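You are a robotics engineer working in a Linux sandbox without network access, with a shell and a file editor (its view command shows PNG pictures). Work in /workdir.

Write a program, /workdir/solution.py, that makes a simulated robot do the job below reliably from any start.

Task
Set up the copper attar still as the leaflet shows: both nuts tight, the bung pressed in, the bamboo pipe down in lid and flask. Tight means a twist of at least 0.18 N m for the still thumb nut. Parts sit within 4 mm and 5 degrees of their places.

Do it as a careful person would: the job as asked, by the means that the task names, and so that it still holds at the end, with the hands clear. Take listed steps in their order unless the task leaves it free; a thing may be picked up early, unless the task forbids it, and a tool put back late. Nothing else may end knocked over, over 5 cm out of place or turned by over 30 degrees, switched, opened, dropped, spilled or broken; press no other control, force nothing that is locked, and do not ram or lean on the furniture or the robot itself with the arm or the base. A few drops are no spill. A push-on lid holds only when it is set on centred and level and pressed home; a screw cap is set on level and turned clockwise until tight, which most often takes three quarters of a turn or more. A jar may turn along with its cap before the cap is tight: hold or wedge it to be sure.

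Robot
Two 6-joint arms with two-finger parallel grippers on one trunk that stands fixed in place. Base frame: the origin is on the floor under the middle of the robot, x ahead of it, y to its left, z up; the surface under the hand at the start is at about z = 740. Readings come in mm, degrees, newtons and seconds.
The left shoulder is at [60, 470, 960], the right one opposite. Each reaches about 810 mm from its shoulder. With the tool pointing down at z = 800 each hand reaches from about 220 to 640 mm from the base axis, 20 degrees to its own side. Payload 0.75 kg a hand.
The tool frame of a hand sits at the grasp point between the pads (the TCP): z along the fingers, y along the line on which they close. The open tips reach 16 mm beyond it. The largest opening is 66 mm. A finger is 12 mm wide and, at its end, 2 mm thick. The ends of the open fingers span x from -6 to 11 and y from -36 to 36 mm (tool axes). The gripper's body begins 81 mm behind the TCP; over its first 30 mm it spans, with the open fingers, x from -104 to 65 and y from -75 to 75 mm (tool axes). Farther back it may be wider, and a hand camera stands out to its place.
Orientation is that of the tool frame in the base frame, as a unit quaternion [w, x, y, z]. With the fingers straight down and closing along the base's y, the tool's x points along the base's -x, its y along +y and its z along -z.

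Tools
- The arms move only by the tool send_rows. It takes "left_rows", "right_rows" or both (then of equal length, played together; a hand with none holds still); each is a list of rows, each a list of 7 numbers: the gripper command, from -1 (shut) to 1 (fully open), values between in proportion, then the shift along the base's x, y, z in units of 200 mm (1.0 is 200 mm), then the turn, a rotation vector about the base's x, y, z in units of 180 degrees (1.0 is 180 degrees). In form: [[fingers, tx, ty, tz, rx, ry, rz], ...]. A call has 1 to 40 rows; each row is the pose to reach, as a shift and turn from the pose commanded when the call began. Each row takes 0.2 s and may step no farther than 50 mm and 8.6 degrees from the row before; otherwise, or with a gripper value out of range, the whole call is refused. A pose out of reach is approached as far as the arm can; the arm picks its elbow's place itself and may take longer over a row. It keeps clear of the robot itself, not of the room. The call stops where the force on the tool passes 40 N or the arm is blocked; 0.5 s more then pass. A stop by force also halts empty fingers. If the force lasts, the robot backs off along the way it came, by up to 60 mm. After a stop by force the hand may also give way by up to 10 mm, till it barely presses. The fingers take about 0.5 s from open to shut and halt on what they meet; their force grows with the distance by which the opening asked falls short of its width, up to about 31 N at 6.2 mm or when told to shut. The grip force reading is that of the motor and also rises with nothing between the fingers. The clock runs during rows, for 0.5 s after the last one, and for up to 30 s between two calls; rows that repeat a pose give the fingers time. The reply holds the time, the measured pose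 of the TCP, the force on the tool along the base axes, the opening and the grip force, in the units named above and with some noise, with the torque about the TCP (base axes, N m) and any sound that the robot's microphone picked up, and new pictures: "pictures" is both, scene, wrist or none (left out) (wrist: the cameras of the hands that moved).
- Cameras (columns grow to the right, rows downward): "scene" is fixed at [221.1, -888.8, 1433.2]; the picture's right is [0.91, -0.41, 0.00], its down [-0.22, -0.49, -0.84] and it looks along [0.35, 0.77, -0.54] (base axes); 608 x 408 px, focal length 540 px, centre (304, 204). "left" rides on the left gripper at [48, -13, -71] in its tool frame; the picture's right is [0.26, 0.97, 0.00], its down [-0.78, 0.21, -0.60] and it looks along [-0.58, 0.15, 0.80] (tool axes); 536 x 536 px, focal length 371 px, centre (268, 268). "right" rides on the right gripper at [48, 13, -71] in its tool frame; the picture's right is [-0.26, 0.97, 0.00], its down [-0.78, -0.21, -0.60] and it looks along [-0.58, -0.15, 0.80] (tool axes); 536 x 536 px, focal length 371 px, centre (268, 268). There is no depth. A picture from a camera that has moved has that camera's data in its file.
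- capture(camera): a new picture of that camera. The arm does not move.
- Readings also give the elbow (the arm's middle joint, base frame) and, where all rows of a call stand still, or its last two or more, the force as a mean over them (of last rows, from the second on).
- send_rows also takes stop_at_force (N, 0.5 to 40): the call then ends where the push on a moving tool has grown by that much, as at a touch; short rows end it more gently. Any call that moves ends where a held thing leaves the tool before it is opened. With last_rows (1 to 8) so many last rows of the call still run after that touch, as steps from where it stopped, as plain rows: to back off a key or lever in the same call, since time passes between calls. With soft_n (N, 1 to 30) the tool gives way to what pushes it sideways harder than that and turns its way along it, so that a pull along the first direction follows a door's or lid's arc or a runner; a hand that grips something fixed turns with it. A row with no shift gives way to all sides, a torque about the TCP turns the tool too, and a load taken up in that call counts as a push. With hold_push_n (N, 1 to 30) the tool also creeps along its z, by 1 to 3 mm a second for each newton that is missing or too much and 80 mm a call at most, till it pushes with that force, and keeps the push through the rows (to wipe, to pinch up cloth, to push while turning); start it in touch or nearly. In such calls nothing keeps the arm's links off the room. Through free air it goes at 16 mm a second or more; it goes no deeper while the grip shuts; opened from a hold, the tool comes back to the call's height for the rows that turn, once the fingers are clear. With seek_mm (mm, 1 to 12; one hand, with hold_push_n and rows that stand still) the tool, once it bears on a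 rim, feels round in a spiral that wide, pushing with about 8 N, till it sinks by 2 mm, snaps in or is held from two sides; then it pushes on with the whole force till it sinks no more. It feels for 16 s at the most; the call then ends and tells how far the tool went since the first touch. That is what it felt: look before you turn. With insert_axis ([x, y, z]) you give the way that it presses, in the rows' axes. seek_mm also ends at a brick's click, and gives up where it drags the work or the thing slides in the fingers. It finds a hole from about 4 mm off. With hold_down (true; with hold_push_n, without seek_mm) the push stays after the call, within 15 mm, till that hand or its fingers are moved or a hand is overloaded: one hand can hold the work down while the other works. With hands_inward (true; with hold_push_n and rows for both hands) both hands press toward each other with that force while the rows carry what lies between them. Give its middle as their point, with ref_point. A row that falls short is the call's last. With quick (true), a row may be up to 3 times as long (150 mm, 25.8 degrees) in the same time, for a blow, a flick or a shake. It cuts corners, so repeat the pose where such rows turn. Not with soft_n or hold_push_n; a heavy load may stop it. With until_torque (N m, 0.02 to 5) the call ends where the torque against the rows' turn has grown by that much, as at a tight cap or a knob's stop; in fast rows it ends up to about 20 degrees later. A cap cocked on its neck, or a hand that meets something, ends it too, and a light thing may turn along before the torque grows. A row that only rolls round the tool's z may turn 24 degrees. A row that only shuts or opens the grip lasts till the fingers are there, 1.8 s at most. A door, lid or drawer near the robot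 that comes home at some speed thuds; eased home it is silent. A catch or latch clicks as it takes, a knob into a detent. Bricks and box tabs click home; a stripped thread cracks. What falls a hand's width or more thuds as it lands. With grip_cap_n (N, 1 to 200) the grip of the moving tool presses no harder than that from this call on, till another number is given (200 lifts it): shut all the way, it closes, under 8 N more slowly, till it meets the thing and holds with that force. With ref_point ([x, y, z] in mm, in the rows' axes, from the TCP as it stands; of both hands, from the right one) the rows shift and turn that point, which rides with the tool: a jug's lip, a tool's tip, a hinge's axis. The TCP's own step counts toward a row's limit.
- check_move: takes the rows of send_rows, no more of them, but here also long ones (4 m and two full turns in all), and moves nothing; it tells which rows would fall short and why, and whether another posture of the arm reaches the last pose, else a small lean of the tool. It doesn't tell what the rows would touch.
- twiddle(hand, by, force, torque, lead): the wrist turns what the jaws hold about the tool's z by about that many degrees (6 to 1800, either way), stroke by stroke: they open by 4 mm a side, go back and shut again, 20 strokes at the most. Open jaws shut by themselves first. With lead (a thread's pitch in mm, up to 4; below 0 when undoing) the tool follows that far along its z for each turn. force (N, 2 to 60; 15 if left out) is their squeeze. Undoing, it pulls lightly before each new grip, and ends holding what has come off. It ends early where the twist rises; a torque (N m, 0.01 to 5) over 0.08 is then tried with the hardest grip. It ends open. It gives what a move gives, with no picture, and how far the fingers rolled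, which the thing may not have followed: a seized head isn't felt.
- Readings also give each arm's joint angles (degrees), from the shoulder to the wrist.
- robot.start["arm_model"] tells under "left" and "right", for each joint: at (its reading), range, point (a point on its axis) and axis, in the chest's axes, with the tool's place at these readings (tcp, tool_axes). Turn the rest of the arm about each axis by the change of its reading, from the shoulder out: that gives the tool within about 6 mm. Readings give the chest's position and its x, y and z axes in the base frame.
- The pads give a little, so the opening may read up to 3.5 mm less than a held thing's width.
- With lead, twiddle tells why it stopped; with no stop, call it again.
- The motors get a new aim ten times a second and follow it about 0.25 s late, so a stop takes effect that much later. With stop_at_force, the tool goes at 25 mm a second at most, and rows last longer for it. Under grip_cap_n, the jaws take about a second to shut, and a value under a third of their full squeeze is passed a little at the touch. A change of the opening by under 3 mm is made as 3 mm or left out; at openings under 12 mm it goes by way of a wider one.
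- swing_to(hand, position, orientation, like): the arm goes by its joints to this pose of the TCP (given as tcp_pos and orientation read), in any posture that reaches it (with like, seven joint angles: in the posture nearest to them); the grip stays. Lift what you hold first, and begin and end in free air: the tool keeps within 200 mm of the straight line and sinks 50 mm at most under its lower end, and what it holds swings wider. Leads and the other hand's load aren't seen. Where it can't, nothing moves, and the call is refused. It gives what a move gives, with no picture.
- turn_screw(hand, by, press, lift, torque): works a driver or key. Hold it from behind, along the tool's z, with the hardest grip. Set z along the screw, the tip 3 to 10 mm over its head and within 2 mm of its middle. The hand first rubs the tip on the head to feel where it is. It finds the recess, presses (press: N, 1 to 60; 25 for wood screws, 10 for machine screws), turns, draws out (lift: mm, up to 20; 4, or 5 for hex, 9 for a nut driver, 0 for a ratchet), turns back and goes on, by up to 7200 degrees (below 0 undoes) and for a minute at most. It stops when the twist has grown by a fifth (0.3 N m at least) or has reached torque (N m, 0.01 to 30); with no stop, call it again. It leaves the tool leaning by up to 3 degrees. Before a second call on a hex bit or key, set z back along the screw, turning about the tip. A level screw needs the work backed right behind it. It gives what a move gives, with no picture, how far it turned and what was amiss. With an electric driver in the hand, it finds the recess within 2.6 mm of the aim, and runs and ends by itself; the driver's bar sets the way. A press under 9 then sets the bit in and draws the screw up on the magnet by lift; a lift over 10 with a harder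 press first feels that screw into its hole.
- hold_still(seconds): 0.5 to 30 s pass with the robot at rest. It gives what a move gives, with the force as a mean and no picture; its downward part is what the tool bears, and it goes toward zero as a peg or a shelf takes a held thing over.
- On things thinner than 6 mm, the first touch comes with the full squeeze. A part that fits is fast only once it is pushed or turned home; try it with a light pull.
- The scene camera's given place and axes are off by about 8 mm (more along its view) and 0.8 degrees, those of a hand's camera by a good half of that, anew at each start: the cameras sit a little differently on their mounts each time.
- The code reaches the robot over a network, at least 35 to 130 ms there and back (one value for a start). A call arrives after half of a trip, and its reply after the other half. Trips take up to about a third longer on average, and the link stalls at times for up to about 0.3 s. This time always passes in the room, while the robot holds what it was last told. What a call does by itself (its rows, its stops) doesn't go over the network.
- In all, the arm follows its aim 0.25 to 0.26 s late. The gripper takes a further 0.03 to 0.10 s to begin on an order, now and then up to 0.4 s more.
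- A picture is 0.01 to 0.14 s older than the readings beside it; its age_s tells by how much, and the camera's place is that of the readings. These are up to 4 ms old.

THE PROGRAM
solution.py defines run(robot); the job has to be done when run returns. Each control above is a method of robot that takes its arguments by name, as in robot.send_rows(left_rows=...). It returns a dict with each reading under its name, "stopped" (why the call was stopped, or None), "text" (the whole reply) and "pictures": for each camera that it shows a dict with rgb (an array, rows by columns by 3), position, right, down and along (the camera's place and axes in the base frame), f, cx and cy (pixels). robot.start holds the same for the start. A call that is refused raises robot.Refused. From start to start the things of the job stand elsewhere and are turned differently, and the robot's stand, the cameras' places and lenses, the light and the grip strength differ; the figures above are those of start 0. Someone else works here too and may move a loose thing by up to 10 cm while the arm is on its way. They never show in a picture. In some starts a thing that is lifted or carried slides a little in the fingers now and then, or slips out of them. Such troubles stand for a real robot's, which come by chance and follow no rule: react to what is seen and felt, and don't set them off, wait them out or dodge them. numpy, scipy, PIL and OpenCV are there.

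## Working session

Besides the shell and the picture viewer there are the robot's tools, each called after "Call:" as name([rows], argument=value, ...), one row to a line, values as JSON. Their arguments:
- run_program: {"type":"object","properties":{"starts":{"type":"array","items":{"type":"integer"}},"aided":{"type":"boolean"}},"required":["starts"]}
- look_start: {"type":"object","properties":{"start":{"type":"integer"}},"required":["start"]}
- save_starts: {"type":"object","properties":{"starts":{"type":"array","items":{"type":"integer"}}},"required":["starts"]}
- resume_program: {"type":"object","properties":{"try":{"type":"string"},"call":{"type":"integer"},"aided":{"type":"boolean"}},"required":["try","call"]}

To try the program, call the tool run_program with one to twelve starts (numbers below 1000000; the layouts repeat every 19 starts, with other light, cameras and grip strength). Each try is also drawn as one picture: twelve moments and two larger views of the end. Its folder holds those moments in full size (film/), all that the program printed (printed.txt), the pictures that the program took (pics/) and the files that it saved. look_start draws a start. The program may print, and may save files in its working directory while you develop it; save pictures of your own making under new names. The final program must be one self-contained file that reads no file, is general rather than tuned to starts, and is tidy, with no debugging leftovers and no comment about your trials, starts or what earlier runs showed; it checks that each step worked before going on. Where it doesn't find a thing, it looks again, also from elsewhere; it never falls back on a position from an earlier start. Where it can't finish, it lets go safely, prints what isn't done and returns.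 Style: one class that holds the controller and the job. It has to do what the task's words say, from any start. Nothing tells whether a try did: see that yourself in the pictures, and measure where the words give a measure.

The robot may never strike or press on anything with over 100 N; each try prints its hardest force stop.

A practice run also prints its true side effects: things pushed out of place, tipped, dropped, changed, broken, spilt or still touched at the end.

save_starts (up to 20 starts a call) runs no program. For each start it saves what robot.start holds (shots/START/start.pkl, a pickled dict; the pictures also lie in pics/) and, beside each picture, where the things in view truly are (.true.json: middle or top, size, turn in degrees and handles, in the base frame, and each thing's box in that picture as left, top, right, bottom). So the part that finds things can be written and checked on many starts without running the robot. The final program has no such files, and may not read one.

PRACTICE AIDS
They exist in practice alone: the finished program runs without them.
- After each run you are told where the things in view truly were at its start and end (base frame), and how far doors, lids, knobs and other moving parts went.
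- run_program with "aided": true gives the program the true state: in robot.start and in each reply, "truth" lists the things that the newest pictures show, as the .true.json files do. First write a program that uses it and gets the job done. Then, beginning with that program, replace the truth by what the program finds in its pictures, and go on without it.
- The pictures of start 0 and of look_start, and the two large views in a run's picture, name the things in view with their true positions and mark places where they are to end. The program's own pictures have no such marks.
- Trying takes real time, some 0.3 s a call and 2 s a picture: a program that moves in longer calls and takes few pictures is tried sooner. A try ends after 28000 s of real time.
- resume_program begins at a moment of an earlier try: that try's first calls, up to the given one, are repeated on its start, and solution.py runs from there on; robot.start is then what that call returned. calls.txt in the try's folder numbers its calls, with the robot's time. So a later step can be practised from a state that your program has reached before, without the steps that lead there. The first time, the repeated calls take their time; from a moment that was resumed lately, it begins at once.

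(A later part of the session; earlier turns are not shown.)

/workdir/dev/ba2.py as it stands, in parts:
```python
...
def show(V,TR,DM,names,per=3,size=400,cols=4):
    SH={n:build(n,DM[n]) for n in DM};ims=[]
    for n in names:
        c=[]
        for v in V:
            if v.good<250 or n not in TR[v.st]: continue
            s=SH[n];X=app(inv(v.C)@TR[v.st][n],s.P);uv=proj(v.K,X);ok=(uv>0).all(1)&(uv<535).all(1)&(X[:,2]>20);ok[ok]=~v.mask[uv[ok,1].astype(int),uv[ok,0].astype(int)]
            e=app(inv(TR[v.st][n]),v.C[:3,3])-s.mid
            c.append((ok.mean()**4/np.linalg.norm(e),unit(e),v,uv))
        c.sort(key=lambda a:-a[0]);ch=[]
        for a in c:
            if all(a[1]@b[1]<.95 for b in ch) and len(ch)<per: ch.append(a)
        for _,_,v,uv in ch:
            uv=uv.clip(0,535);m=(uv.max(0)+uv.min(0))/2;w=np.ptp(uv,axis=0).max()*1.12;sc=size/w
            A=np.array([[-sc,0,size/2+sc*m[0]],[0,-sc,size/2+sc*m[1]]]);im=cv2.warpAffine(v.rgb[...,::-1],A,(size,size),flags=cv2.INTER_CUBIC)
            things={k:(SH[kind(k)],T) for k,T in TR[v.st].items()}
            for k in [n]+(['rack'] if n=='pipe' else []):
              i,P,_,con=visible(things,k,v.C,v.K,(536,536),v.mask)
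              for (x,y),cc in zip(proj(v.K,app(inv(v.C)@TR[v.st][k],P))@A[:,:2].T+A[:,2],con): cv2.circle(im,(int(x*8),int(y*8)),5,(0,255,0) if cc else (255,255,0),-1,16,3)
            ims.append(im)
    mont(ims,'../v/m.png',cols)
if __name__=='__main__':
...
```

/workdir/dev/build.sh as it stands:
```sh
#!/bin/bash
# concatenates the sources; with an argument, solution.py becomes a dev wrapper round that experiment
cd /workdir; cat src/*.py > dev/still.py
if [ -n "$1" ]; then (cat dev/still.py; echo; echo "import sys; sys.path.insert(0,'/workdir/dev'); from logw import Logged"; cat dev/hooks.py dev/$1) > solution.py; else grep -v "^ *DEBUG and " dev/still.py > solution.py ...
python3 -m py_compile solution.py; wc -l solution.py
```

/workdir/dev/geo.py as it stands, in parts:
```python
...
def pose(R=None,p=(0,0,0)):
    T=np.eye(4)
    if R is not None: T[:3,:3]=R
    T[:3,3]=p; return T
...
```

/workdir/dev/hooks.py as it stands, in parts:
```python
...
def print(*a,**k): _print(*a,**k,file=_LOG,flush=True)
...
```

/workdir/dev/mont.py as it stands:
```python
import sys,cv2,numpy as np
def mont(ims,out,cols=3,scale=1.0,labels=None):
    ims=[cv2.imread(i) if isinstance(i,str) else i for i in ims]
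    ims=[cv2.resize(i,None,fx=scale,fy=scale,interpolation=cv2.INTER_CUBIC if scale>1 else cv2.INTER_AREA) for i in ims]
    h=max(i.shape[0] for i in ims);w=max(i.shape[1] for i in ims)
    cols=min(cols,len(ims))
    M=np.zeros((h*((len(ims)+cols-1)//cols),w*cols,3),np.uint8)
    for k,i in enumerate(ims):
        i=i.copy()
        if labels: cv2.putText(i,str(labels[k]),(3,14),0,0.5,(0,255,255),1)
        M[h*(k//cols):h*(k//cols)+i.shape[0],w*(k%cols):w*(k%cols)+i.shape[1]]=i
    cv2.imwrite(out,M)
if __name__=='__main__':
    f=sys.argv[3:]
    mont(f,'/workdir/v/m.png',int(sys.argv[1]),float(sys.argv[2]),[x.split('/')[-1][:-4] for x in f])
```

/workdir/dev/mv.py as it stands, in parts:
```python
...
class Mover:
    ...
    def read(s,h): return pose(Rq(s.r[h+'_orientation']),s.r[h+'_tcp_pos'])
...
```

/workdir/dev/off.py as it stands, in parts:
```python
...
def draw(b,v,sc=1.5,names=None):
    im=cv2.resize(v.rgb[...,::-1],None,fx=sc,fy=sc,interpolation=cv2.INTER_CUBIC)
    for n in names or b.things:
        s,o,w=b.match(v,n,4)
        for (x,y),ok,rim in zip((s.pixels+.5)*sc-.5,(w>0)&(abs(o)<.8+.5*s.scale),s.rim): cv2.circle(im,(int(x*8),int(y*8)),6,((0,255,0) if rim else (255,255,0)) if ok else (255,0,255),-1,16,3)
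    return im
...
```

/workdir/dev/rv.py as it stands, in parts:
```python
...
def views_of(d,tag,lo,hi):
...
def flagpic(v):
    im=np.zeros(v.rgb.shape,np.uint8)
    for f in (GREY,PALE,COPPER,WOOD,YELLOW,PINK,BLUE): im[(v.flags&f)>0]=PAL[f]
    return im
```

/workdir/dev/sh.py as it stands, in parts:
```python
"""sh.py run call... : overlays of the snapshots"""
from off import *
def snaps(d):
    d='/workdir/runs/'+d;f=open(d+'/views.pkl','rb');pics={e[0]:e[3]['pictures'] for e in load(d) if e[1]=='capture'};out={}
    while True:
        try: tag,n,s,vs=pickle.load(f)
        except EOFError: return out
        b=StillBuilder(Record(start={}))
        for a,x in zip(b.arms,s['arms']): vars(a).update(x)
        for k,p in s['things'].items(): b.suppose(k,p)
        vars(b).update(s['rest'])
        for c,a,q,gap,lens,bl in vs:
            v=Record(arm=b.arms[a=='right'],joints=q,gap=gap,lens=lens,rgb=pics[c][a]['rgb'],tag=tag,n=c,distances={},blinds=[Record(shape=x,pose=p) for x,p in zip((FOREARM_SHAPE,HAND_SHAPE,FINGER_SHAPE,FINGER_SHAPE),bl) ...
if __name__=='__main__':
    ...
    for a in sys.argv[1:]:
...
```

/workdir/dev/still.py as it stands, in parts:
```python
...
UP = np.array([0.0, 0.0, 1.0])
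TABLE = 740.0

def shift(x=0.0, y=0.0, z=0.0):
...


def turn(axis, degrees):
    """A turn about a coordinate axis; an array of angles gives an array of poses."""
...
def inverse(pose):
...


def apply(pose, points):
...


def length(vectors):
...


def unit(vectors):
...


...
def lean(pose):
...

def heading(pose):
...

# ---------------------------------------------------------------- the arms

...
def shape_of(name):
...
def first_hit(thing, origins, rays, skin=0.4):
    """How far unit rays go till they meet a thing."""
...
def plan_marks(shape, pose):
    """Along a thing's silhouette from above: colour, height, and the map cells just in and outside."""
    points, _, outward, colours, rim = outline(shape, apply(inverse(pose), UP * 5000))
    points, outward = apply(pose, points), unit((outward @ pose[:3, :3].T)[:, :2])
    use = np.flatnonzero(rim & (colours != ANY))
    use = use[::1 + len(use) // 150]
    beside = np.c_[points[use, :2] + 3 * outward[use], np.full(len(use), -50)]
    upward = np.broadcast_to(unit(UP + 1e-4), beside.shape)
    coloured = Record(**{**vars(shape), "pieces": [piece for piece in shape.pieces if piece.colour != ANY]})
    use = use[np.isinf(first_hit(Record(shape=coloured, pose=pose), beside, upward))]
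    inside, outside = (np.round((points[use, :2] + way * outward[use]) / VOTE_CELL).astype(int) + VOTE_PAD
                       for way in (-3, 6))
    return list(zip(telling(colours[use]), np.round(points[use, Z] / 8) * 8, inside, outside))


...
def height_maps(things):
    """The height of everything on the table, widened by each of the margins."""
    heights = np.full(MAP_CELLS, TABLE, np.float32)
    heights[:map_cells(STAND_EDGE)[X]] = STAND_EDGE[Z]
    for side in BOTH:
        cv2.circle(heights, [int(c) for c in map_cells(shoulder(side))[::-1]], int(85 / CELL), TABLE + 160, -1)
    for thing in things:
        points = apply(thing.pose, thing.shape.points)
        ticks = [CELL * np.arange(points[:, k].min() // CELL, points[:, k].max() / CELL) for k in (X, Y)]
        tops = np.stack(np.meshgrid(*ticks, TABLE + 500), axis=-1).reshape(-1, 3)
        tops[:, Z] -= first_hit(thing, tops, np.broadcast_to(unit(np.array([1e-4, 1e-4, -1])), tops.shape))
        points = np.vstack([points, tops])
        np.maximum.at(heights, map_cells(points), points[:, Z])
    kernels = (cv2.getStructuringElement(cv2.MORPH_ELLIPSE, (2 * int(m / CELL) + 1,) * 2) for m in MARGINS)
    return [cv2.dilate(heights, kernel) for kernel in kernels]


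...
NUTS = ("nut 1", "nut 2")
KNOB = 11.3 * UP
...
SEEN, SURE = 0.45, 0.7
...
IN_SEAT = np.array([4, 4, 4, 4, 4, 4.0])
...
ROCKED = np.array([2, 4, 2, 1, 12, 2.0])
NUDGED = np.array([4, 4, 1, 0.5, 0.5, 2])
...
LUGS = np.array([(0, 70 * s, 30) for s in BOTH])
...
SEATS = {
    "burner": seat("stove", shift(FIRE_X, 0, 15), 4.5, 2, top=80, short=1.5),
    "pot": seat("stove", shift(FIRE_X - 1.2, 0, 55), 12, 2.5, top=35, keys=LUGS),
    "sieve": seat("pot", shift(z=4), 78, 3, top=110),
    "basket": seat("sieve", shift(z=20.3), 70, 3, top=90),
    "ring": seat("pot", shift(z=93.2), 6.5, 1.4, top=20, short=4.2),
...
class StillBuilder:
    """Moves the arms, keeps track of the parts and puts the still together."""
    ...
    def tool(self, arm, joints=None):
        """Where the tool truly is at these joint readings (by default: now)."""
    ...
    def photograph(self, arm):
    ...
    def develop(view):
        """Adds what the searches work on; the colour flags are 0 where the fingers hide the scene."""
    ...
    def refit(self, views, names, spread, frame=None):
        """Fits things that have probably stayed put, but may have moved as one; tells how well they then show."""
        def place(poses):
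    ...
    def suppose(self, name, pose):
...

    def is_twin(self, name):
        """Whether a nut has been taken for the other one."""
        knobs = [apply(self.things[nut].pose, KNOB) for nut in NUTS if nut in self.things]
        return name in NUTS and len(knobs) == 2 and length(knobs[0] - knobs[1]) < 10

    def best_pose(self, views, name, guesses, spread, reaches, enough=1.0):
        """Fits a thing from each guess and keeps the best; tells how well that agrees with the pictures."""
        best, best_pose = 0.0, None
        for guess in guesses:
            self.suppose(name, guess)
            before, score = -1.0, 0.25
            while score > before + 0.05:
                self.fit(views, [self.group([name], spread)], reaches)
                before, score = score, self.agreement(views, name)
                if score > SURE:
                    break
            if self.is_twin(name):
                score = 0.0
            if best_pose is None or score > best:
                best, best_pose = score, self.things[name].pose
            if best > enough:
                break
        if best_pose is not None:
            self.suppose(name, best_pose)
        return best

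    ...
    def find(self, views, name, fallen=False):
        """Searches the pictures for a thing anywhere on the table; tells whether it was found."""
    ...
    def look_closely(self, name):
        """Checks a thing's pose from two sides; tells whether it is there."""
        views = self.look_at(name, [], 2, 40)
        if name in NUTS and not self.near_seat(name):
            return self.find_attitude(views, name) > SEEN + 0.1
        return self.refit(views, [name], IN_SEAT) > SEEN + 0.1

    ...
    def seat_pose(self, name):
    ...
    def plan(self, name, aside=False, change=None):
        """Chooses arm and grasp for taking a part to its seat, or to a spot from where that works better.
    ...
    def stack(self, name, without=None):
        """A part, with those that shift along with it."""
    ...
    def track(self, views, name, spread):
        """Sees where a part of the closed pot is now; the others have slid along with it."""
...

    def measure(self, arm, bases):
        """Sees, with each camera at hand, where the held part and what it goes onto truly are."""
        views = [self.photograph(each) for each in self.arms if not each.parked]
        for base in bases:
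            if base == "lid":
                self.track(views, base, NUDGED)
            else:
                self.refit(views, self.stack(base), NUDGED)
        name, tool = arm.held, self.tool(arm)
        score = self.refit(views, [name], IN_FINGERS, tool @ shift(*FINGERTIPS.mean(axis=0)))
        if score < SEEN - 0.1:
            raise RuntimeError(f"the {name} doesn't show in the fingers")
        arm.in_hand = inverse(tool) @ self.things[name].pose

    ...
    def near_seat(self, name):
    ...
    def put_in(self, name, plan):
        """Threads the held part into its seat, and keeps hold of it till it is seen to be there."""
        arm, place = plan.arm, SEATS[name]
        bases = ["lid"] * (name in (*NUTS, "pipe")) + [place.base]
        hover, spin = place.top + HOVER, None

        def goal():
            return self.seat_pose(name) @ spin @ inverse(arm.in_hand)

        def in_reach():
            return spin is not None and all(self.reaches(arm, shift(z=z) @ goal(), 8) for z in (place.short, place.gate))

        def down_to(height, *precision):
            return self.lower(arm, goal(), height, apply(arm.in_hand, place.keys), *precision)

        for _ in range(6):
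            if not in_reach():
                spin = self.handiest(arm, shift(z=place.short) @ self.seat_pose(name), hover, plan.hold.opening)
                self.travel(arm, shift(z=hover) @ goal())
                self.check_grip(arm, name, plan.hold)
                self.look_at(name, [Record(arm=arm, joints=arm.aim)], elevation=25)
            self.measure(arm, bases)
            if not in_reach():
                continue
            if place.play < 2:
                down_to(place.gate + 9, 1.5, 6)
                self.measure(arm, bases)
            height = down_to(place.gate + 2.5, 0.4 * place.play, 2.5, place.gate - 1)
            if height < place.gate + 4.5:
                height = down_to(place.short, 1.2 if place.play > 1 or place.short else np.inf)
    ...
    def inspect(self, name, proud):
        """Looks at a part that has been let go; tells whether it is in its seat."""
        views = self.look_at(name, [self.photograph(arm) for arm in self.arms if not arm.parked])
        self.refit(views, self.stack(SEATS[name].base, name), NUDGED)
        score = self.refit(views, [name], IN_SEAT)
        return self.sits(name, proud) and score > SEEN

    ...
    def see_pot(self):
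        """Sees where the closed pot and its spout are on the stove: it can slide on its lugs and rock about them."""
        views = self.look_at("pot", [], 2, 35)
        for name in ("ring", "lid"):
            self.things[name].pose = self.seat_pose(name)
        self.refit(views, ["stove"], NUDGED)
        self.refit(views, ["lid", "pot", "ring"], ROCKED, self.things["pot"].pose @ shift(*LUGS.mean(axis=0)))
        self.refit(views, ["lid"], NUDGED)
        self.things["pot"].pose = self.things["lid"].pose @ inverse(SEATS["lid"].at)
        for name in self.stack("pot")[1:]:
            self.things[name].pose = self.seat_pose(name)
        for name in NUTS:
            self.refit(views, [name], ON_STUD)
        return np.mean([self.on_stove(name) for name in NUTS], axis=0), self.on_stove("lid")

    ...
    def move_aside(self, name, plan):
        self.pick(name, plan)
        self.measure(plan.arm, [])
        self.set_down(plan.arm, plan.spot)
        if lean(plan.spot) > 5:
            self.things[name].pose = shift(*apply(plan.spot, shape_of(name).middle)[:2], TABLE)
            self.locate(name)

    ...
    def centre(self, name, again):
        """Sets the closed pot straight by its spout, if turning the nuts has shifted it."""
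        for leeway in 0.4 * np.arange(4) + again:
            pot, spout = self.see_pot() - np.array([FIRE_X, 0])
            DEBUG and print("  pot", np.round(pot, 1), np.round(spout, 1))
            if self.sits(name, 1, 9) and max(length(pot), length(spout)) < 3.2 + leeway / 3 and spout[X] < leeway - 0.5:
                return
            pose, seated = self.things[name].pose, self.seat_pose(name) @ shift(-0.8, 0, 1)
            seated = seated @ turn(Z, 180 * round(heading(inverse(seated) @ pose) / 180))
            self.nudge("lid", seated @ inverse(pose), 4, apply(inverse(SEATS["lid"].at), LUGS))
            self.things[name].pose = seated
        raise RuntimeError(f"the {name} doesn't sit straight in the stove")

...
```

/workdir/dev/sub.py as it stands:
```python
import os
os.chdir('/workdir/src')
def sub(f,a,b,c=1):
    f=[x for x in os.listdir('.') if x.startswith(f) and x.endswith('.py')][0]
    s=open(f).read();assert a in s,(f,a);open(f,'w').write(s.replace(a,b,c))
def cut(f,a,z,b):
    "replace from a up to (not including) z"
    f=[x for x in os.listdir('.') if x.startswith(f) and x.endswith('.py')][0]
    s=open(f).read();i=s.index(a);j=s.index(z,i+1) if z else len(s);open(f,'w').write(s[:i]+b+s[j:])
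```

```bash
cd /workdir; awk '/== saved clamp_lid/{p=1} p' runs/053_start114/dev.txt | cut -c1-260 | tail -32
```

```text
 plan lid left cost 4.8 tilt 26 w 26 at (556,96,897) lean 1 
  confirm#984 0.97 34.4/1.7 13.7/0.6 11.4/0.3 9.2/0.5 4.3/0.7 |  confirm#990 0.98 6.8/1.6 8.0/2.6!1 1.4/1.2 -1.4/0.9 | 0.2/4.2 0.2/4.7 0.3/5.4 0.3/5.3 0.2/3.0 0.3/2.8 0.5/3.6 8.7/1.4 1.7/1.4 | 1.8/1.3 2.3/1.0 | 2.3/0.8 2.2/0.8 2.3/0.9 2.1/1.3 1.9/0.9 1.6/0.6 1
  misfit 1.7 z1.1 t0.5
 plan lid left cost 4.7 tilt 26 w 26 at (552,99,897) lean 0 
  confirm#1031 0.96 35.2/3.3 16.9/0.2 13.0/0.7!1 6.2/1.7 |  confirm#1036 0.98 5.3/1.2 3.8/0.7 1.6/0.5 0.2/0.8 | 0.2/0.6 0.3/2.5 0.5/4.1 0.4/4.7 2.9/4.0 5.8/1.4 6.5/2.4 5.6/2.9 3.4/1.2 | 0.6/3.0 0.7/3.5 1.4/1.1 1.4/1.0 1.3/1.0 0.8/2.7 0.8/2.7 4.6/3.1 SAT [ 0.2 
  misfit 2.5 z1.1 t0.6
  nut 2 [0.92, 0.88] 20.3/4.4 15.2/1.1 8.2/3.0 3.8/2.7 -0.1/0.9 |  nut 2 [0.93, 0.91] 1.6/1.5 | 0.38 end#1099 6.75 [-1.6 -1.3  1.9] 25.1 [624.   94.4 899.8]
  nut 2 [0.44, 0.91] -1.2/2.7 -0.6/0.5 | 0.47 end#1107 6.79 [ 0.6  2.4 -0.1] 25.3 [623.4  90.6 900.1]
  nut 1 [0.42, 0.88] 18.2/1.9 9.8/1.0 3.3/1.0 2.9/0.5 1.3/0.4 |  nut 1 [0.92, 0.89] | 0.12 0.18 0.12 0.18 0.17 0.14 0.13 0.14 0.14 0.15 0.16 0.17 0.15 0.18 0.21 0.17 0.22 0.20 0.20 end#1146 5.78 [-1.8  0.3  1. ] 24.2 [479.9 101.6 896.1]
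  nut 1 [0.88, 0.88] -0.0/1.9 -0.0/1.7 | 0.18 0.24 0.27 0.24 0.32 end#1163 5.99 [-0.6  1.7  0.1] 24.2 [478.8 101.5 896.1]
  nut 1 [0.91, 0.88] 3.7/0.7 -0.2/1.0 | 0.26 0.37 end#1172 6.07 [-0.5  2.1  1.4] 24.4 [478.9 101.4 896. ]
  nut 1 [0.91, 0.88] 1.4/1.8 | 0.47 end#1178 6.11 [-0.1  0.2  1.2] 24.4 [479.  101.5 896. ]
  stove [0.93, 0.91]  lid [0.56, 0.84]  lid [0.9, 0.88]  nut 1 [0.55, 0.78]  nut 2 [0.83, 0.86]  misfit 2.0 z-6.5 t1.0
Setback: the nut 1 isn't down and tight on the lid.
  stove [0.92, 0.9]  lid [0.84, 0.81]  lid [0.94, 0.91]  nut 1 [0.43, 0.86]  nut 2 [0.84, 0.88]  pot [-0.   0.3] [0.3 1.7]
  misfit 3.9 z0.9 t0.5
  nut 1 [0.85, 0.86] 22.3/1.9 2.8/1.0 2.7/0.8 0.4/0.4 |  nut 1 [0.84, 0.82] | 0.41 end#1206 5.84 [0.7 0.9 0.4] 24.2 [478.4 103.9 891.8]
  nut 1 [0.87, 0.8] 0.5/2.1 0.5/1.0 | 0.33 end#1213 5.88 [0.4 2.  0.5] 24.2 [478.5 104.  891.9]
  nut 1 [0.84, 0.81] | 0.37 end#1218 5.93 [0.7 2.7 0.5] 24.2 [478.7 104.2 891.9]
  nut 1 [0.74, 0.85] | 0.31 end#1223 5.97 [-0.4  2.   0.3] 24.2 [479.4 105.1 892. ]
  nut 1 [0.72, 0.81] -1.1/3.9 -0.9/0.5 | 0.40 end#1230 6.01 [ 0.1  0.1 -0.5] 24.4 [479.2 103.1 893.1]
  stove [0.95, 0.93]  lid [0.86, 0.87]  lid [0.93, 0.9]  nut 1 [0.54, 0.84]  nut 2 [0.87, 0.84]  misfit 1.4 z-6.6 t2.1
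Setback: the nut 1 isn't down and tight on the lid.
  stove [0.93, 0.91]  lid [0.9, 0.86]  lid [0.96, 0.93]  nut 1 [0.46, 0.82]  nut 2 [0.87, 0.76]  pot [0.4 1.5] [0.4 2.2]
  misfit 4.4 z1.0 t0.4
  nut 1 [0.9, 0.85] 20.0/1.1 11.1/0.8 5.3/0.4 1.6/0.4 |  nut 1 [0.92, 0.89] | 0.29 end#1255 5.84 [-0.6  0.1  1.9] 24.4 [479.  102.5 893.6]
  nut 1 [0.89, 0.88] | 0.39 end#1260 5.88 [0.2 2.5 1.4] 24.2 [478.9 102.5 893.6]
  nut 1 [0.91, 0.88] 2.6/2.6 1.9/1.5 -1.2/1.3 | 0.29 end#1268 5.93 [-0.4  3.   1.7] 24.2 [479.  102.5 893.6]
  nut 1 [0.89, 0.89] 0.2/2.9 3.6/2.2 2.6/1.6 0.8/1.6 | 0.38 end#1277 5.97 [-1.3  0.8  3.8] 24.4 [478.3 101.9 894.5]
  stove [0.9, 0.88]  lid [0.78, 0.85]  lid [0.94, 0.9]  nut 1 [0.48, 0.83]  nut 2 [0.91, 0.88]  misfit 1.0 z-6.8 t0.8
Setback: the nut 1 isn't down and tight on the lid.
Not done: clamp lid, centre pot, install tub, install flask, install bung, press home bung, line up flask, install pipe.
```

```bash
cd /workdir; awk '/== saved insta_lid/{p=1} p' runs/053_start114/dev.txt | grep -n "misfit\|Setback\|saved\|stove" | cut -c1-200 | head -30; cd dev;  SC=0.7 C=4 python3 sh.py 053_start114 1190 1196 1285 1290 053_start110 1548 1552 1560 1569 053_start72 444 454 456 467
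```

```text
1:== saved insta_lid call 311 t=534 cpu 68
2:  misfit 268.5 z-158.0 t0.3
8:  misfit 1.5 z1.0 t0.1
9:  pot [0.83, 0.81]  lid [0.94, 0.91]  misfit 1.5 z0.6 t0.2
12:== saved insta_nut 1 call 360 t=605 cpu 79
14:  misfit 261.3 z-160.4 t0.3
18:Setback: the right arm stopped: stopped in row 7 (right hand): the held thing left the tool; the commanded pose is now the measured one.
22:  misfit 274.5 z-165.3 t0.3
28:  misfit 0.9 z6.3 t0.6
29:  pot [0.92, 0.89]  nut 1 [0.6, 0.9]  misfit 1.2 z0.6 t3.1
32:== saved insta_nut 2 call 457 t=807 cpu 113
34:  misfit 316.0 z-159.8 t0.2
40:  misfit 0.5 z7.1 t2.4
41:  pot [0.86, 0.84]  nut 2 [0.91, 0.89]  misfit 0.6 z6.4 t2.3
44:== saved clamp_lid call 519 t=920 cpu 128
121:  nut 2 [0.93, 0.89] -1.9/0.6 5.3/0.7 4.4/2.2!1 -7.4/0.4 4.3/0.6 -2.3/1.0 -2.4/1.0 5.5/1.3 4.7/2.2 -8.2/0.8 -1.3/2.0 | 0.22 -0.15Setback: the left arm stopped: stopped in row 1 (left hand): the he
122:  stove [0.9, 0.88]  lid [0.43, 0.82]  lid [0.93, 0.9]  nut 1 [0.47, 0.86]  nut 2 [0.86, 0.88]  pot [0.1 4.4] [0.4 5.6]
123:  misfit 5.9 z1.1 t0.7
125:  confirm#984 0.97 34.4/1.7 13.7/0.6 11.4/0.3 9.2/0.5 4.3/0.7 |  confirm#990 0.98 6.8/1.6 8.0/2.6!1 1.4/1.2 -1.4/0.9 | 0.2/4.2 0.2/4.7 0.3/5.4 0.3/5.3 0.2/3.0 0.3/2.8 0.5/3.6 8.7/1.4 1.7/1.4 | 1.8
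126:  misfit 1.7 z1.1 t0.5
128:  confirm#1031 0.96 35.2/3.3 16.9/0.2 13.0/0.7!1 6.2/1.7 |  confirm#1036 0.98 5.3/1.2 3.8/0.7 1.6/0.5 0.2/0.8 | 0.2/0.6 0.3/2.5 0.5/4.1 0.4/4.7 2.9/4.0 5.8/1.4 6.5/2.4 5.6/2.9 3.4/1.2 | 0.6/3.0 0.
129:  misfit 2.5 z1.1 t0.6
136:  stove [0.93, 0.91]  lid [0.56, 0.84]  lid [0.9, 0.88]  nut 1 [0.55, 0.78]  nut 2 [0.83, 0.86]  misfit 2.0 z-6.5 t1.0
137:Setback: the nut 1 isn't down and tight on the lid.
138:  stove [0.92, 0.9]  lid [0.84, 0.81]  lid [0.94, 0.91]  nut 1 [0.43, 0.86]  nut 2 [0.84, 0.88]  pot [-0.   0.3] [0.3 1.7]
139:  misfit 3.9 z0.9 t0.5
145:  stove [0.95, 0.93]  lid [0.86, 0.87]  lid [0.93, 0.9]  nut 1 [0.54, 0.84]  nut 2 [0.87, 0.84]  misfit 1.4 z-6.6 t2.1
146:Setback: the nut 1 isn't down and tight on the lid.
147:  stove [0.93, 0.91]  lid [0.9, 0.86]  lid [0.96, 0.93]  nut 1 [0.46, 0.82]  nut 2 [0.87, 0.76]  pot [0.4 1.5] [0.4 2.2]
148:  misfit 4.4 z1.0 t0.4
```

View /workdir/v/m.png

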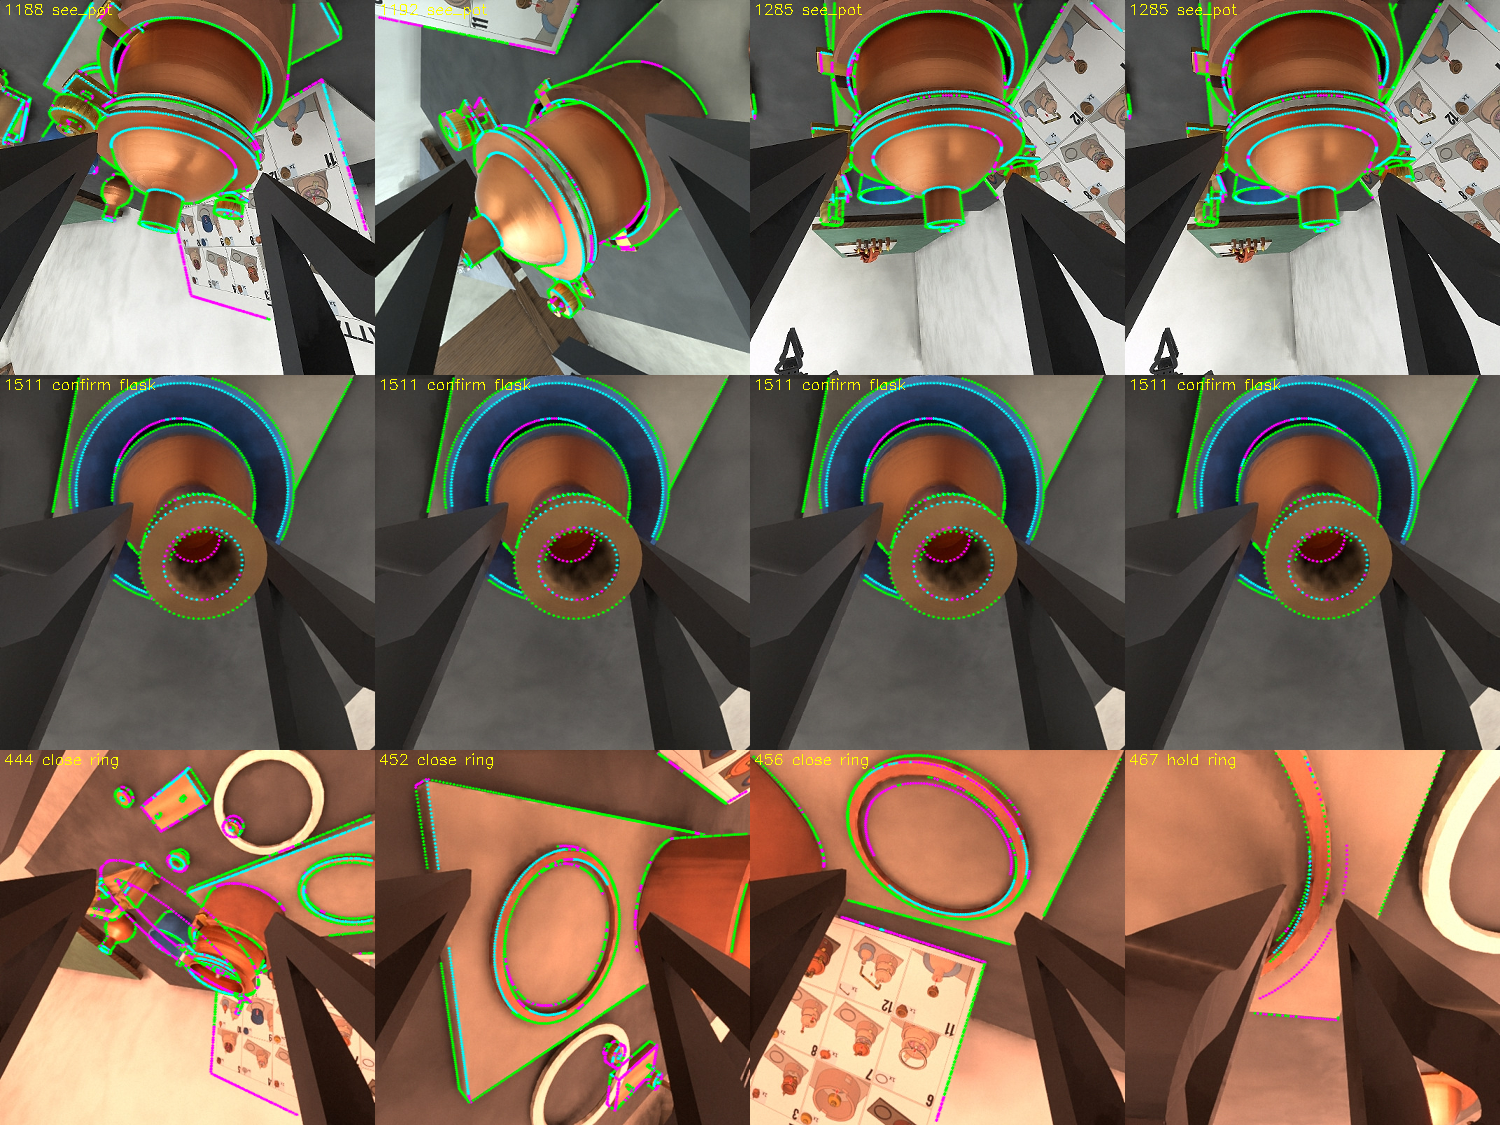

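```bash
cd /workdir/dev; cat off.py rv.py | head -80; cat > e20.py <<'EOF'
from sh import *
S=snaps('053_start117');print(sorted(S))
for cs in ((346,347),(352,357),(385,386),(389,390),(399,400),(405,410),(412,414)):
    b=S[cs[-1]][0];vs=[]
    for c in cs:
        v=S[c][1];v.arm=b.arms[v.arm.name=='right'];b.develop(v);vs.append(v)
    st=inverse(b.things['stove'].pose)
    def show(n): P=st@b.things[n].pose; return n+str(np.round(P[:3,3],1))+str(np.round(np.degrees(P[:2,2]),1))
    print(cs,'model',show('pot'),show('lid'))
    for n in ('ring','lid'): b.things[n].pose=b.seat_pose(n)
    s=b.refit(vs,['lid','pot','ring'],ROCKED,b.things['pot'].pose@shift(*LUGS.mean(axis=0)))
    print('    rocked %.2f'%s,show('pot'),show('lid'))
    s=b.refit(vs,['lid'],IN_SEAT);s2=b.refit(vs,['pot'],IN_SEAT)
    print('    each %.2f %.2f'%(s2,s),show('pot'),show('lid'))
EOF
python3 e20.py
```

```text
"""offline helpers: rebuild a StillBuilder and its views from a log"""
import sys,time,pickle,os,glob
from still import *
import still;still.DEBUG=True
from logw import load
from mont import mont
NAMES={'clay stove':'stove','spirit burner':'burner','still pot':'pot','steam sieve':'sieve','petal basket':'basket','sealing ring':'ring','still lid':'lid','cooling tub':'tub','receiver flask':'flask','bamboo pipe':'pipe','still thumb nut':'nut','cork bung':'bung','nut holder':'holder','pipe holder':'rack','leaflet':'leaflet'}
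def things_of(r):
    t=r.get('truth') or [];return t['things'] if isinstance(t,dict) else t
def survey_of(d,n=20):
    L=load(d);b=StillBuilder(Record(start=L[0][3]));views=[];wall={'left':[],'right':[]};tr={}
    for _,name,kw,r in L:
        for x in things_of(r):
            if x['name'] in NAMES: tr[NAMES[x['name']],tuple(np.round(np.array(x['centre'])/5))]=x
        if name=='capture':
            b.robot=Record(capture=lambda **k:r);arm=b.arms[kw['camera']=='right'];v=b.photograph(arm)
            (wall[arm.name] if lean(b.tool(arm))<133 and b.tool(arm)[2,3]>1060 else views).append(v)
            if len(views)==n: break
        elif 'left_tcp_pos' in r: b.reply=r
    for arm in b.arms: arm.mount,q=fit_mount(wall[arm.name][:3],arm.mount);arm.q=q
    return b,views,[(k[0],x) for k,x in tr.items()]
def err(b,name,tr):
    t=b.things[name];m=apply(t.pose,[0,0,t.shape.middle[2]]);c=[x for k,x in tr if k==name.split()[0]]
    if not c: return name+'?'
    x=min(c,key=lambda x:length(m-x['centre']));p=t.shape.period
    return '%s(%.1f,%.1f%s)'%(name,*(m-x['centre'])[:2],',%.1f'%((heading(t.pose)-x['yaw']+p/2)%p-p/2) if p else ',z%.1f,t%d/%d'%(m[2]-x['centre'][2],lean(t.pose),x['tilt']) if 'nut' in name or lean(t.pose)>3 else '')
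def draw(b,v,sc=1.5,names=None):
    im=cv2.resize(v.rgb[...,::-1],None,fx=sc,fy=sc,interpolation=cv2.INTER_CUBIC)
    for n in names or b.things:
        s,o,w=b.match(v,n,4)
        for (x,y),ok,rim in zip((s.pixels+.5)*sc-.5,(w>0)&(abs(o)<.8+.5*s.scale),s.rim): cv2.circle(im,(int(x*8),int(y*8)),6,((0,255,0) if rim else (255,255,0)) if ok else (255,0,255),-1,16,3)
    return im
def closeups(items,name,per=4,size=440,dots=True,also=()):
    "items: (b,view); the nearest well-seen views of a part, from different sides"
    c=[]
    for b,v in items:
        for n in b.things:
            if n.split()[0]!=name: continue
            t=b.things[n];C=b.camera(v);P=apply(inverse(C)@t.pose,t.shape.points);uv=project(v.lens,P);ok=sample(v.flags,uv[:,None])[:,0]>0;e=apply(inverse(t.pose),C[:3,3])-t.shape.middle
            if not t.shape.period: e=np.array([length(e[:2]),0,e[2]])
            c.append((ok.mean()**4/length(e),unit(e),b,v,uv,n))
    c.sort(key=lambda a:-a[0]);ch=[];ims=[]
    for a in c:
        if all(a[1]@x[1]<.97 for x in ch) and len(ch)<per: ch.append(a)
    for _,_,b,v,uv,n in ch:
        uv=uv.clip(0,535);m=(uv.max(0)+uv.min(0))/2;sc=size/np.ptp(uv,axis=0).max()/1.2
        A=np.array([[-sc,0,size/2+sc*m[0]],[0,-sc,size/2+sc*m[1]]]);im=cv2.warpAffine(v.rgb[...,::-1],A,(size,size),flags=cv2.INTER_CUBIC)
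        for k in (n,*also):
            s=b.edges_in(v,k)
            for (x,y),rim in zip(s.pixels@A[:,:2].T+A[:,2],s.rim): dots and cv2.circle(im,(int(x*8),int(y*8)),6,(0,255,0) if rim else (255,255,0),-1,16,3)
        ims.append(im)
    return ims
"views of a run between two calls, with the state saved under a tag"
from off import *
def views_of(d,tag,lo,hi):
    d='/workdir/runs/'+d;L=load(d);b=StillBuilder(Record(start=L[0][3]));s=pickle.load(open(d+'/state_%s.pkl'%tag,'rb'))
    for a,x in zip(b.arms,s['arms']): vars(a).update(x)
    for k,p in s['things'].items(): b.suppose(k,p)
    vars(b).update(s['rest']);views=[]
    if not b.outlying.any(): b.outlying=distance_from([Record(shape=shape_of(n),pose=p) for n,p in pickle.load(open(d+'/state_insta_burner.pkl','rb'))['things'].items() if n!='leaflet'])
    for n,name,kw,r in L:
        if n>hi: break
        if name=='capture':
            if n>=lo:
                b.robot=Record(capture=lambda **k:r);v=b.photograph(b.arms[kw['camera']=='right']);v.n=n;views.append(v)
        elif 'left_tcp_pos' in r: b.reply=r
    return b,views
PAL={COPPER:(0,80,255),WOOD:(30,120,160),YELLOW:(0,255,255),PINK:(200,80,255),BLUE:(255,0,0),PALE:(255,255,255),GREY:(90,90,90)}
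def flagpic(v):
    im=np.zeros(v.rgb.shape,np.uint8)
    for f in (GREY,PALE,COPPER,WOOD,YELLOW,PINK,BLUE): im[(v.flags&f)>0]=PAL[f]
    return im
[65, 71, 87, 88, 99, 100, 104, 105, 110, 113, 118, 130, 131, 146, 147, 151, 152, 157, 161, 167, 189, 190, 206, 207, 211, 212, 217, 220, 226, 237, 238, 250, 251, 255, 256, 261, 264, 270, 284, 285, 290, 291, 297, 298, 302, 303, 307, 311, 317, 328, 329, 331, 332, 346, 347, 351, 352, 357, 360, 363, 365, 371, 385, 386, 389, 390, 399, 400, 404, 405, 410, 412, 414, 416, 421, 426, 428, 430, 435, 449, 451, 454, 460]
(346, 347) model pot[-84.3  -0.9  54.9][ 0.5 -1.2] lid[-82.2  -3.1 156.8][ 0.6 -0.2]
  lid [0.77, 0.87]    rocked 0.87 pot[-83.6  -2.9  55.7][ 0.8 -0.2] lid[-82.1  -3.3 156.9][ 0.8 -0.2]
  lid [0.95, 0.92]  pot [0.85, 0.79]    each 0.85 0.95 pot[-83.6  -3.6  55.4][ 0.8 -0. ] lid[-82.1  -3.2 156.8][ 0.7 -0.2]
(352, 357) model pot[-88.8  -4.9  57.9][ 1.3 -1.3] lid[-86.2  -6.1 156.7][ 0.1 -0.2]
  lid [0.74, 0.8]    rocked 0.80 pot[-86.4  -5.   55.5][ 0.2 -0.5] lid[-86.1  -5.9 156.7][ 0.2 -0.5]
  lid [0.93, 0.9]  pot [0.86, 0.88]    each 0.88 0.93 pot[-86.2  -3.8  54.2][ 0.3 -0.5] lid[-86.1  -6.1 156.7][ 0.2 -0.1]
(385, 386) model pot[-83.9  -6.3  60.5][-0.2 -0.3] lid[-85.9  -5.6 156.7][ 0.1 -0.2]
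  lid [0.44, 0.85]    rocked 0.85 pot[-86.5  -5.3  55.6][ 0.4 -0.2] lid[-85.9  -5.7 156.8][ 0.4 -0.2]
  lid [0.94, 0.91]  pot [0.69, 0.81]    each 0.81 0.94 pot[-84.5  -5.1  55.4][-0. -0.] lid[-85.9  -5.6 156.8][ 0.3 -0.1]
(389, 390) model pot[-83.9  -6.2  60.5][-0.2 -0.3] lid[-85.9  -5.6 156.8][ 0.2 -0.2]
  lid [0.44, 0.85]    rocked 0.85 pot[-86.3  -4.9  55.6][ 0.3 -0.4] lid[-85.8  -5.5 156.8][ 0.3 -0.4]
  lid [0.96, 0.92]  pot [0.84, 0.76]    each 0.84 0.96 pot[-85.6  -4.7  55.4][ 0.1 -0.1] lid[-85.9  -5.6 156.8][ 0.3 -0.2]
(399, 400) model pot[-82.3  -5.7  60.4][-0.1 -0.3] lid[-84.5  -5.3 156.9][ 1.1 -0.1]
  lid [0.4, 0.86]    rocked 0.86 pot[-87.   -4.9  55.8][ 1.5 -0.3] lid[-84.4  -5.4 156.9][ 1.5 -0.3]
  lid [0.94, 0.9]  pot [0.85, 0.86]    each 0.86 0.94 pot[-83.8  -5.2  55.8][0.2 0.2] lid[-84.5  -5.4 157. ][ 1.5 -0.2]
(405, 410) model pot[-84.   -6.   60.5][-0.1 -0.3] lid[-84.5  -5.3 156.9][ 1.1 -0.1]
  lid [0.45, 0.83]    rocked 0.83 pot[-85.9  -5.2  55.6][ 0.1 -0.2] lid[-85.8  -5.6 156.8][ 0.1 -0.2]
  lid [0.95, 0.92]  pot [0.86, 0.85]    each 0.86 0.95 pot[-85.2  -5.   55.4][ 0. -0.] lid[-85.9  -5.6 156.8][ 0.2 -0.1]
(412, 414) model pot[-84.   -6.   60.5][-0.1 -0.3] lid[-84.5  -5.3 156.9][ 1.1 -0.1]
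  lid [0.34, 0.79]    rocked 0.79 pot[-86.3  -5.8  56.1][-0.1 -0.3] lid[-86.5  -6.3 157.3][-0.1 -0.3]
  lid [0.91, 0.88]  pot [0.86, 0.83]    each 0.86 0.91 pot[-86.7  -5.5  55.6][0.4 0. ] lid[-86.4  -6.3 157.2][-0.1 -0.1]
```

```bash
cd /workdir; cat > dev/st.py <<'EOF'
import glob,re,sys
rows=[]
for f in sorted(glob.glob('/workdir/runs/0[45][0-9]_*/dev.txt')):
    if int(f.split('/')[-2][:3])<46: continue
    L=open(f).read().split('\n');tag=''
    for i,l in enumerate(L):
        if '== saved' in l: tag=l.split()[2]
        if tag.startswith('insta_'+sys.argv[1]) and 'inspect#' in l:
            seg=' '.join(L[i-4:i]);m=re.findall(r'misfit ([\d.]+) z(-?[\d.]+) t([\d.]+)',seg)
            pot=re.findall(r'pot \[(.*?)\]',seg)
            if len(m)>=2: rows.append((float(m[-2][1]),float(m[-2][0]),float(m[-1][1]),float(m[-1][2]),[max(map(float,p.split(','))) for p in pot[-2:]],l.split()[-1][0],f.split('/')[-2]))
rows.sort();print(len(rows))
print([r[0] for r in rows])
for r in rows:
    if r[5]=='F' or min(r[4]+[1])<0.72 or r in rows[-6:]: print(r)
EOF
python3 dev/st.py nut; python3 dev/st.py lid
```

```text
79
[3.2, 5.2, 5.2, 5.3, 5.5, 5.5, 5.7, 5.8, 5.8, 5.8, 5.9, 5.9, 6.0, 6.0, 6.0, 6.2, 6.3, 6.3, 6.3, 6.3, 6.4, 6.4, 6.4, 6.4, 6.5, 6.5, 6.5, 6.5, 6.5, 6.5, 6.5, 6.5, 6.6, 6.6, 6.6, 6.6, 6.6, 6.6, 6.6, 6.7, 6.7, 6.7, 6.8, 6.8, 6.8, 6.8, 6.9, 6.9, 6.9, 6.9, 6.9, 6.9, 7.0, 7.0, 7.0, 7.0, 7.0, 7.1, 7.1, 7.1, 7.1, 7.1, 7.2, 7.3, 7.3, 7.4, 7.4, 7.4, 7.4, 7.5, 7.5, 7.6, 7.7, 8.0, 8.5, 8.6, 9.0, 9.3, 11.2]
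(3.2, 2.0, 0.7, 2.5, [0.75, 0.58], 'T', '047_start31')
(7.4, 0.7, 7.7, 1.3, [0.68, 0.82], 'T', '047_start3')
(8.0, 1.8, 5.9, 0.3, [0.91, 0.88], 'T', '049_start44')
(8.5, 0.5, 8.4, 0.6, [0.94, 0.91], 'T', '053_start120')
(8.6, 0.5, 8.6, 0.6, [0.76, 0.78], 'T', '052_start103')
(9.0, 0.9, 7.2, 0.6, [0.93, 0.9], 'T', '050_start75')
(9.3, 0.8, 6.7, 1.0, [0.94, 0.9], 'T', '053_start113')
(11.2, 1.4, -21.2, 18.4, [0.59, 0.56], 'F', '053_start117')
42
[-0.2, 0.2, 0.2, 0.3, 0.4, 0.4, 0.5, 0.5, 0.5, 0.6, 0.6, 0.6, 0.6, 0.7, 0.7, 0.7, 0.7, 0.7, 0.7, 0.7, 0.7, 0.8, 0.8, 0.8, 0.8, 0.8, 0.8, 0.9, 0.9, 1.0, 1.0, 1.0, 1.2, 1.2, 1.2, 1.3, 1.4, 1.4, 1.4, 1.5, 1.8, 2.3]
(0.4, 2.3, 0.1, 0.3, [0.71, 0.79], 'T', '049_start46')
(0.5, 1.1, 0.8, 0.4, [0.71, 0.8], 'T', '052_start100')
(0.7, 1.6, 0.5, 0.3, [0.68, 0.76], 'T', '050_start57')
(0.7, 1.7, -2.3, 1.6, [0.78, 0.66], 'T', '053_start117')
(0.8, 1.1, 0.7, 0.2, [0.65, 0.8], 'T', '047_start0')
(0.8, 2.5, 0.5, 0.4, [0.61, 0.84], 'T', '052_start72')
(1.4, 0.6, 1.3, 0.5, [0.85, 0.81], 'T', '047_start4')
(1.4, 1.1, 1.4, 0.9, [0.72, 0.87], 'T', '050_start69')
(1.4, 1.6, 1.1, 0.2, [0.82, 0.83], 'T', '049_start47')
(1.5, 1.6, 1.0, 0.8, [0.86, 0.89], 'T', '049_start56')
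(1.8, 3.2, 1.3, 0.6, [0.88, 0.92], 'T', '047_start1')
(2.3, 1.6, 1.9, 0.2, [0.82, 0.86], 'T', '052_start99')
```

```bash
cd /workdir/dev; cat > ed.py <<'EOF'
from sub import *
sub('a_','''# ---------------------------------------------------------------- the arms''','''def facing_like(pose, other):
    """A pose, turned end for end if it then faces more as the other one does."""
    return pose @ turn(Z, 180 * round(heading(inverse(pose) @ other) / 180))


# ---------------------------------------------------------------- the arms''')
sub('a_','''TABLE = 740.0''','''PLUMB = np.array([1e-4, 1e-4, -1.0])  # a hair off, so that no ray runs along a wall
TABLE = 740.0''')
sub('d_','''np.broadcast_to(unit(np.array([1e-4, 1e-4, -1])), tops.shape)''','''np.broadcast_to(PLUMB, tops.shape)''')
sub('c_','''np.broadcast_to(unit(UP + 1e-4), beside.shape)''','''np.broadcast_to(-PLUMB, beside.shape)''')
cut('g_','''    def is_twin(self, name):''','''    def best_pose(''','''    def credibility(self, name):
        """Less than 1 where a loose part would hang in the air, stick in what is under it, or be the other nut."""
        if name not in SEATS or name in (*self.built, "pipe") or "stove" in self.things and self.near_seat(name):
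            return 1.0
        knobs = [apply(self.things[nut].pose, KNOB) for nut in NUTS if nut in self.things]
        if name in NUTS and len(knobs) == 2 and length(knobs[0] - knobs[1]) < 10:
            return 0.0
        cloud = apply(self.things[name].pose, shape_of(name).points)
        feet = cloud[cloud[:, Z] <= np.percentile(cloud[:, Z], 40)]
        gaps = np.min([feet[:, Z] - TABLE] + [first_hit(thing, feet + 9 * UP, np.broadcast_to(PLUMB, feet.shape)) - 9
                                              for other, thing in self.things.items() if other != name], axis=0)
        return np.interp(max(gaps.min(), -np.percentile(gaps, 15)), (2.5, 7), (1, 0.5))

''')
sub('g_','''            if self.is_twin(name):
                score = 0.0
''','''            score *= self.credibility(name)
''')
sub('g_','''        return self.refit(views, [name], IN_SEAT) > SEEN + 0.1''','''        return self.refit(views, [name], IN_SEAT) * self.credibility(name) > SEEN + 0.1''')
cut('h_','''    def measure(self, arm, bases):''','''        name, tool = arm.held, self.tool(arm)''','''    def follow_lid(self):
        """Takes the closed pot's pose from its lid, which shows far better."""
        pot = self.things["pot"].pose
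        moved = facing_like(self.things["lid"].pose @ inverse(SEATS["lid"].at), pot) @ inverse(pot)
        for name in self.stack("pot"):
            self.things[name].pose = moved @ self.things[name].pose
        self.things["ring"].pose = self.seat_pose("ring")

    def fit_base(self, views, name):
        """Sees where the things are that a part goes onto."""
        if name in (*NUTS, "pipe"):
            self.track(views, "lid", NUDGED)
            self.follow_lid()
        self.refit(views, self.stack(SEATS[name].base, name), NUDGED / 4 if name in NUTS else NUDGED)

    def measure(self, arm, at_seat=True):
        """Sees, with each camera at hand, where the held part and what it goes onto truly are."""
        views = [self.photograph(each) for each in self.arms if not each.parked]
''')
sub('h_','''        name, tool = arm.held, self.tool(arm)
''','''        name, tool = arm.held, self.tool(arm)
        if at_seat:
            self.fit_base(views, name)
''')
sub('h_','''        bases = ["lid"] * (name in (*NUTS, "pipe")) + [place.base]
''','')
sub('h_','self.measure(arm, bases)','self.measure(arm)',9)
sub('i_','self.measure(plan.arm, [])','self.measure(plan.arm, at_seat=False)')
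sub('h_','''        self.refit(views, self.stack(SEATS[name].base, name), NUDGED)
        score = self.refit(views, [name], IN_SEAT)''','''        if name == "lid":
            self.track(views, name, NUDGED)
        self.fit_base(views, name)
        score = self.refit(views, [name], IN_SEAT)''')
sub('h_','''        self.things["pot"].pose = self.things["lid"].pose @ inverse(SEATS["lid"].at)
        for name in self.stack("pot")[1:]:
            self.things[name].pose = self.seat_pose(name)
        for name in NUTS:
''','''        self.follow_lid()
        for name in self.stack("pot")[1:]:
            self.things[name].pose = self.seat_pose(name)
        for name in NUTS:
''')
sub('i_','''            pose, seated = self.things[name].pose, self.seat_pose(name) @ shift(-0.8, 0, 1)
            seated = seated @ turn(Z, 180 * round(heading(inverse(seated) @ pose) / 180))
''','''            pose = self.things[name].pose
            seated = facing_like(self.seat_pose(name) @ shift(-0.8, 0, 1), pose)
''')
EOF
python3 ed.py; bash build.sh x_tq.py; cat > e21.py <<'EOF'
from rv import *
import still
still.DEBUG=False
b,vs=views_of('053_start72','insta_ring',445,450);print([v.n for v in vs])
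b.suppose('nut 2',shift(382,0,740))
bp=StillBuilder.best_pose
def f(s,v,n,*a):
    r=bp(s,v,n,*a);print('   %.2f cred %.2f'%(r,s.credibility(n)),np.round(s.things[n].pose[:3,3]),round(lean(s.things[n].pose)));return r
StillBuilder.best_pose=f
print(b.find(vs,'ring',True),b.things['ring'].pose[:3,3])
mont([flagpic(v) for v in vs]+[draw(b,v,1,['ring']) for v in vs],'../v/m.png',3,0.8,['']*6)
EOF
python3 e21.py; grep -n "close#\|find" ../runs/053_start114/dev.txt | cut -c1-150
```

```text
2166 solution.py
[446, 448, 450]
   0.56 cred 1.00 [379.  50. 740.] 0
   0.07 cred 1.00 [240. 528. 740.] 0
   0.06 cred 1.00 [266. 566. 740.] 0
   0.07 cred 1.00 [397. 157. 740.] 0
   0.08 cred 1.00 [417. 152. 740.] 0
   0.00 cred 1.00 [324. 568. 740.] 0
   0.09 cred 1.00 [269.  37. 740.] 0
   0.00 cred 1.00 [336. 484. 740.] 0
   0.24 cred 0.50 [526.  98. 756.] 175
   0.36 cred 0.52 [525.  97. 760.] 174
   0.00 cred 0.53 [531.  94. 748.] 171
   0.30 cred 0.52 [525.  98. 763.] 171
   0.52 cred 0.72 [525.  97. 761.] 175
   0.54 cred 0.84 [524.  97. 765.] 179
   0.48 cred 0.67 [525.  97. 761.] 176
   0.36 cred 0.50 [525.  96. 759.] 173
   0.35 cred 0.50 [525.  97. 759.] 174
   0.50 cred 0.73 [524.  98. 761.] 176
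   0.50 cred 0.73 [524.  97. 762.] 175
   0.39 cred 0.52 [524.  97. 760.] 174
   0.98 cred 1.00 [378.  51. 757.] 172
True [377.50643478  50.94783846 757.10158875]
68:  close#367 nut 1 True 0.79
74:  close#393 nut 1 False 0.02
75:  find nut 1 True (326.8,-129.7,734.9) lean 0
76:  close#407 nut 1 True 0.87
88:  close#465 nut 2 True 0.88
```

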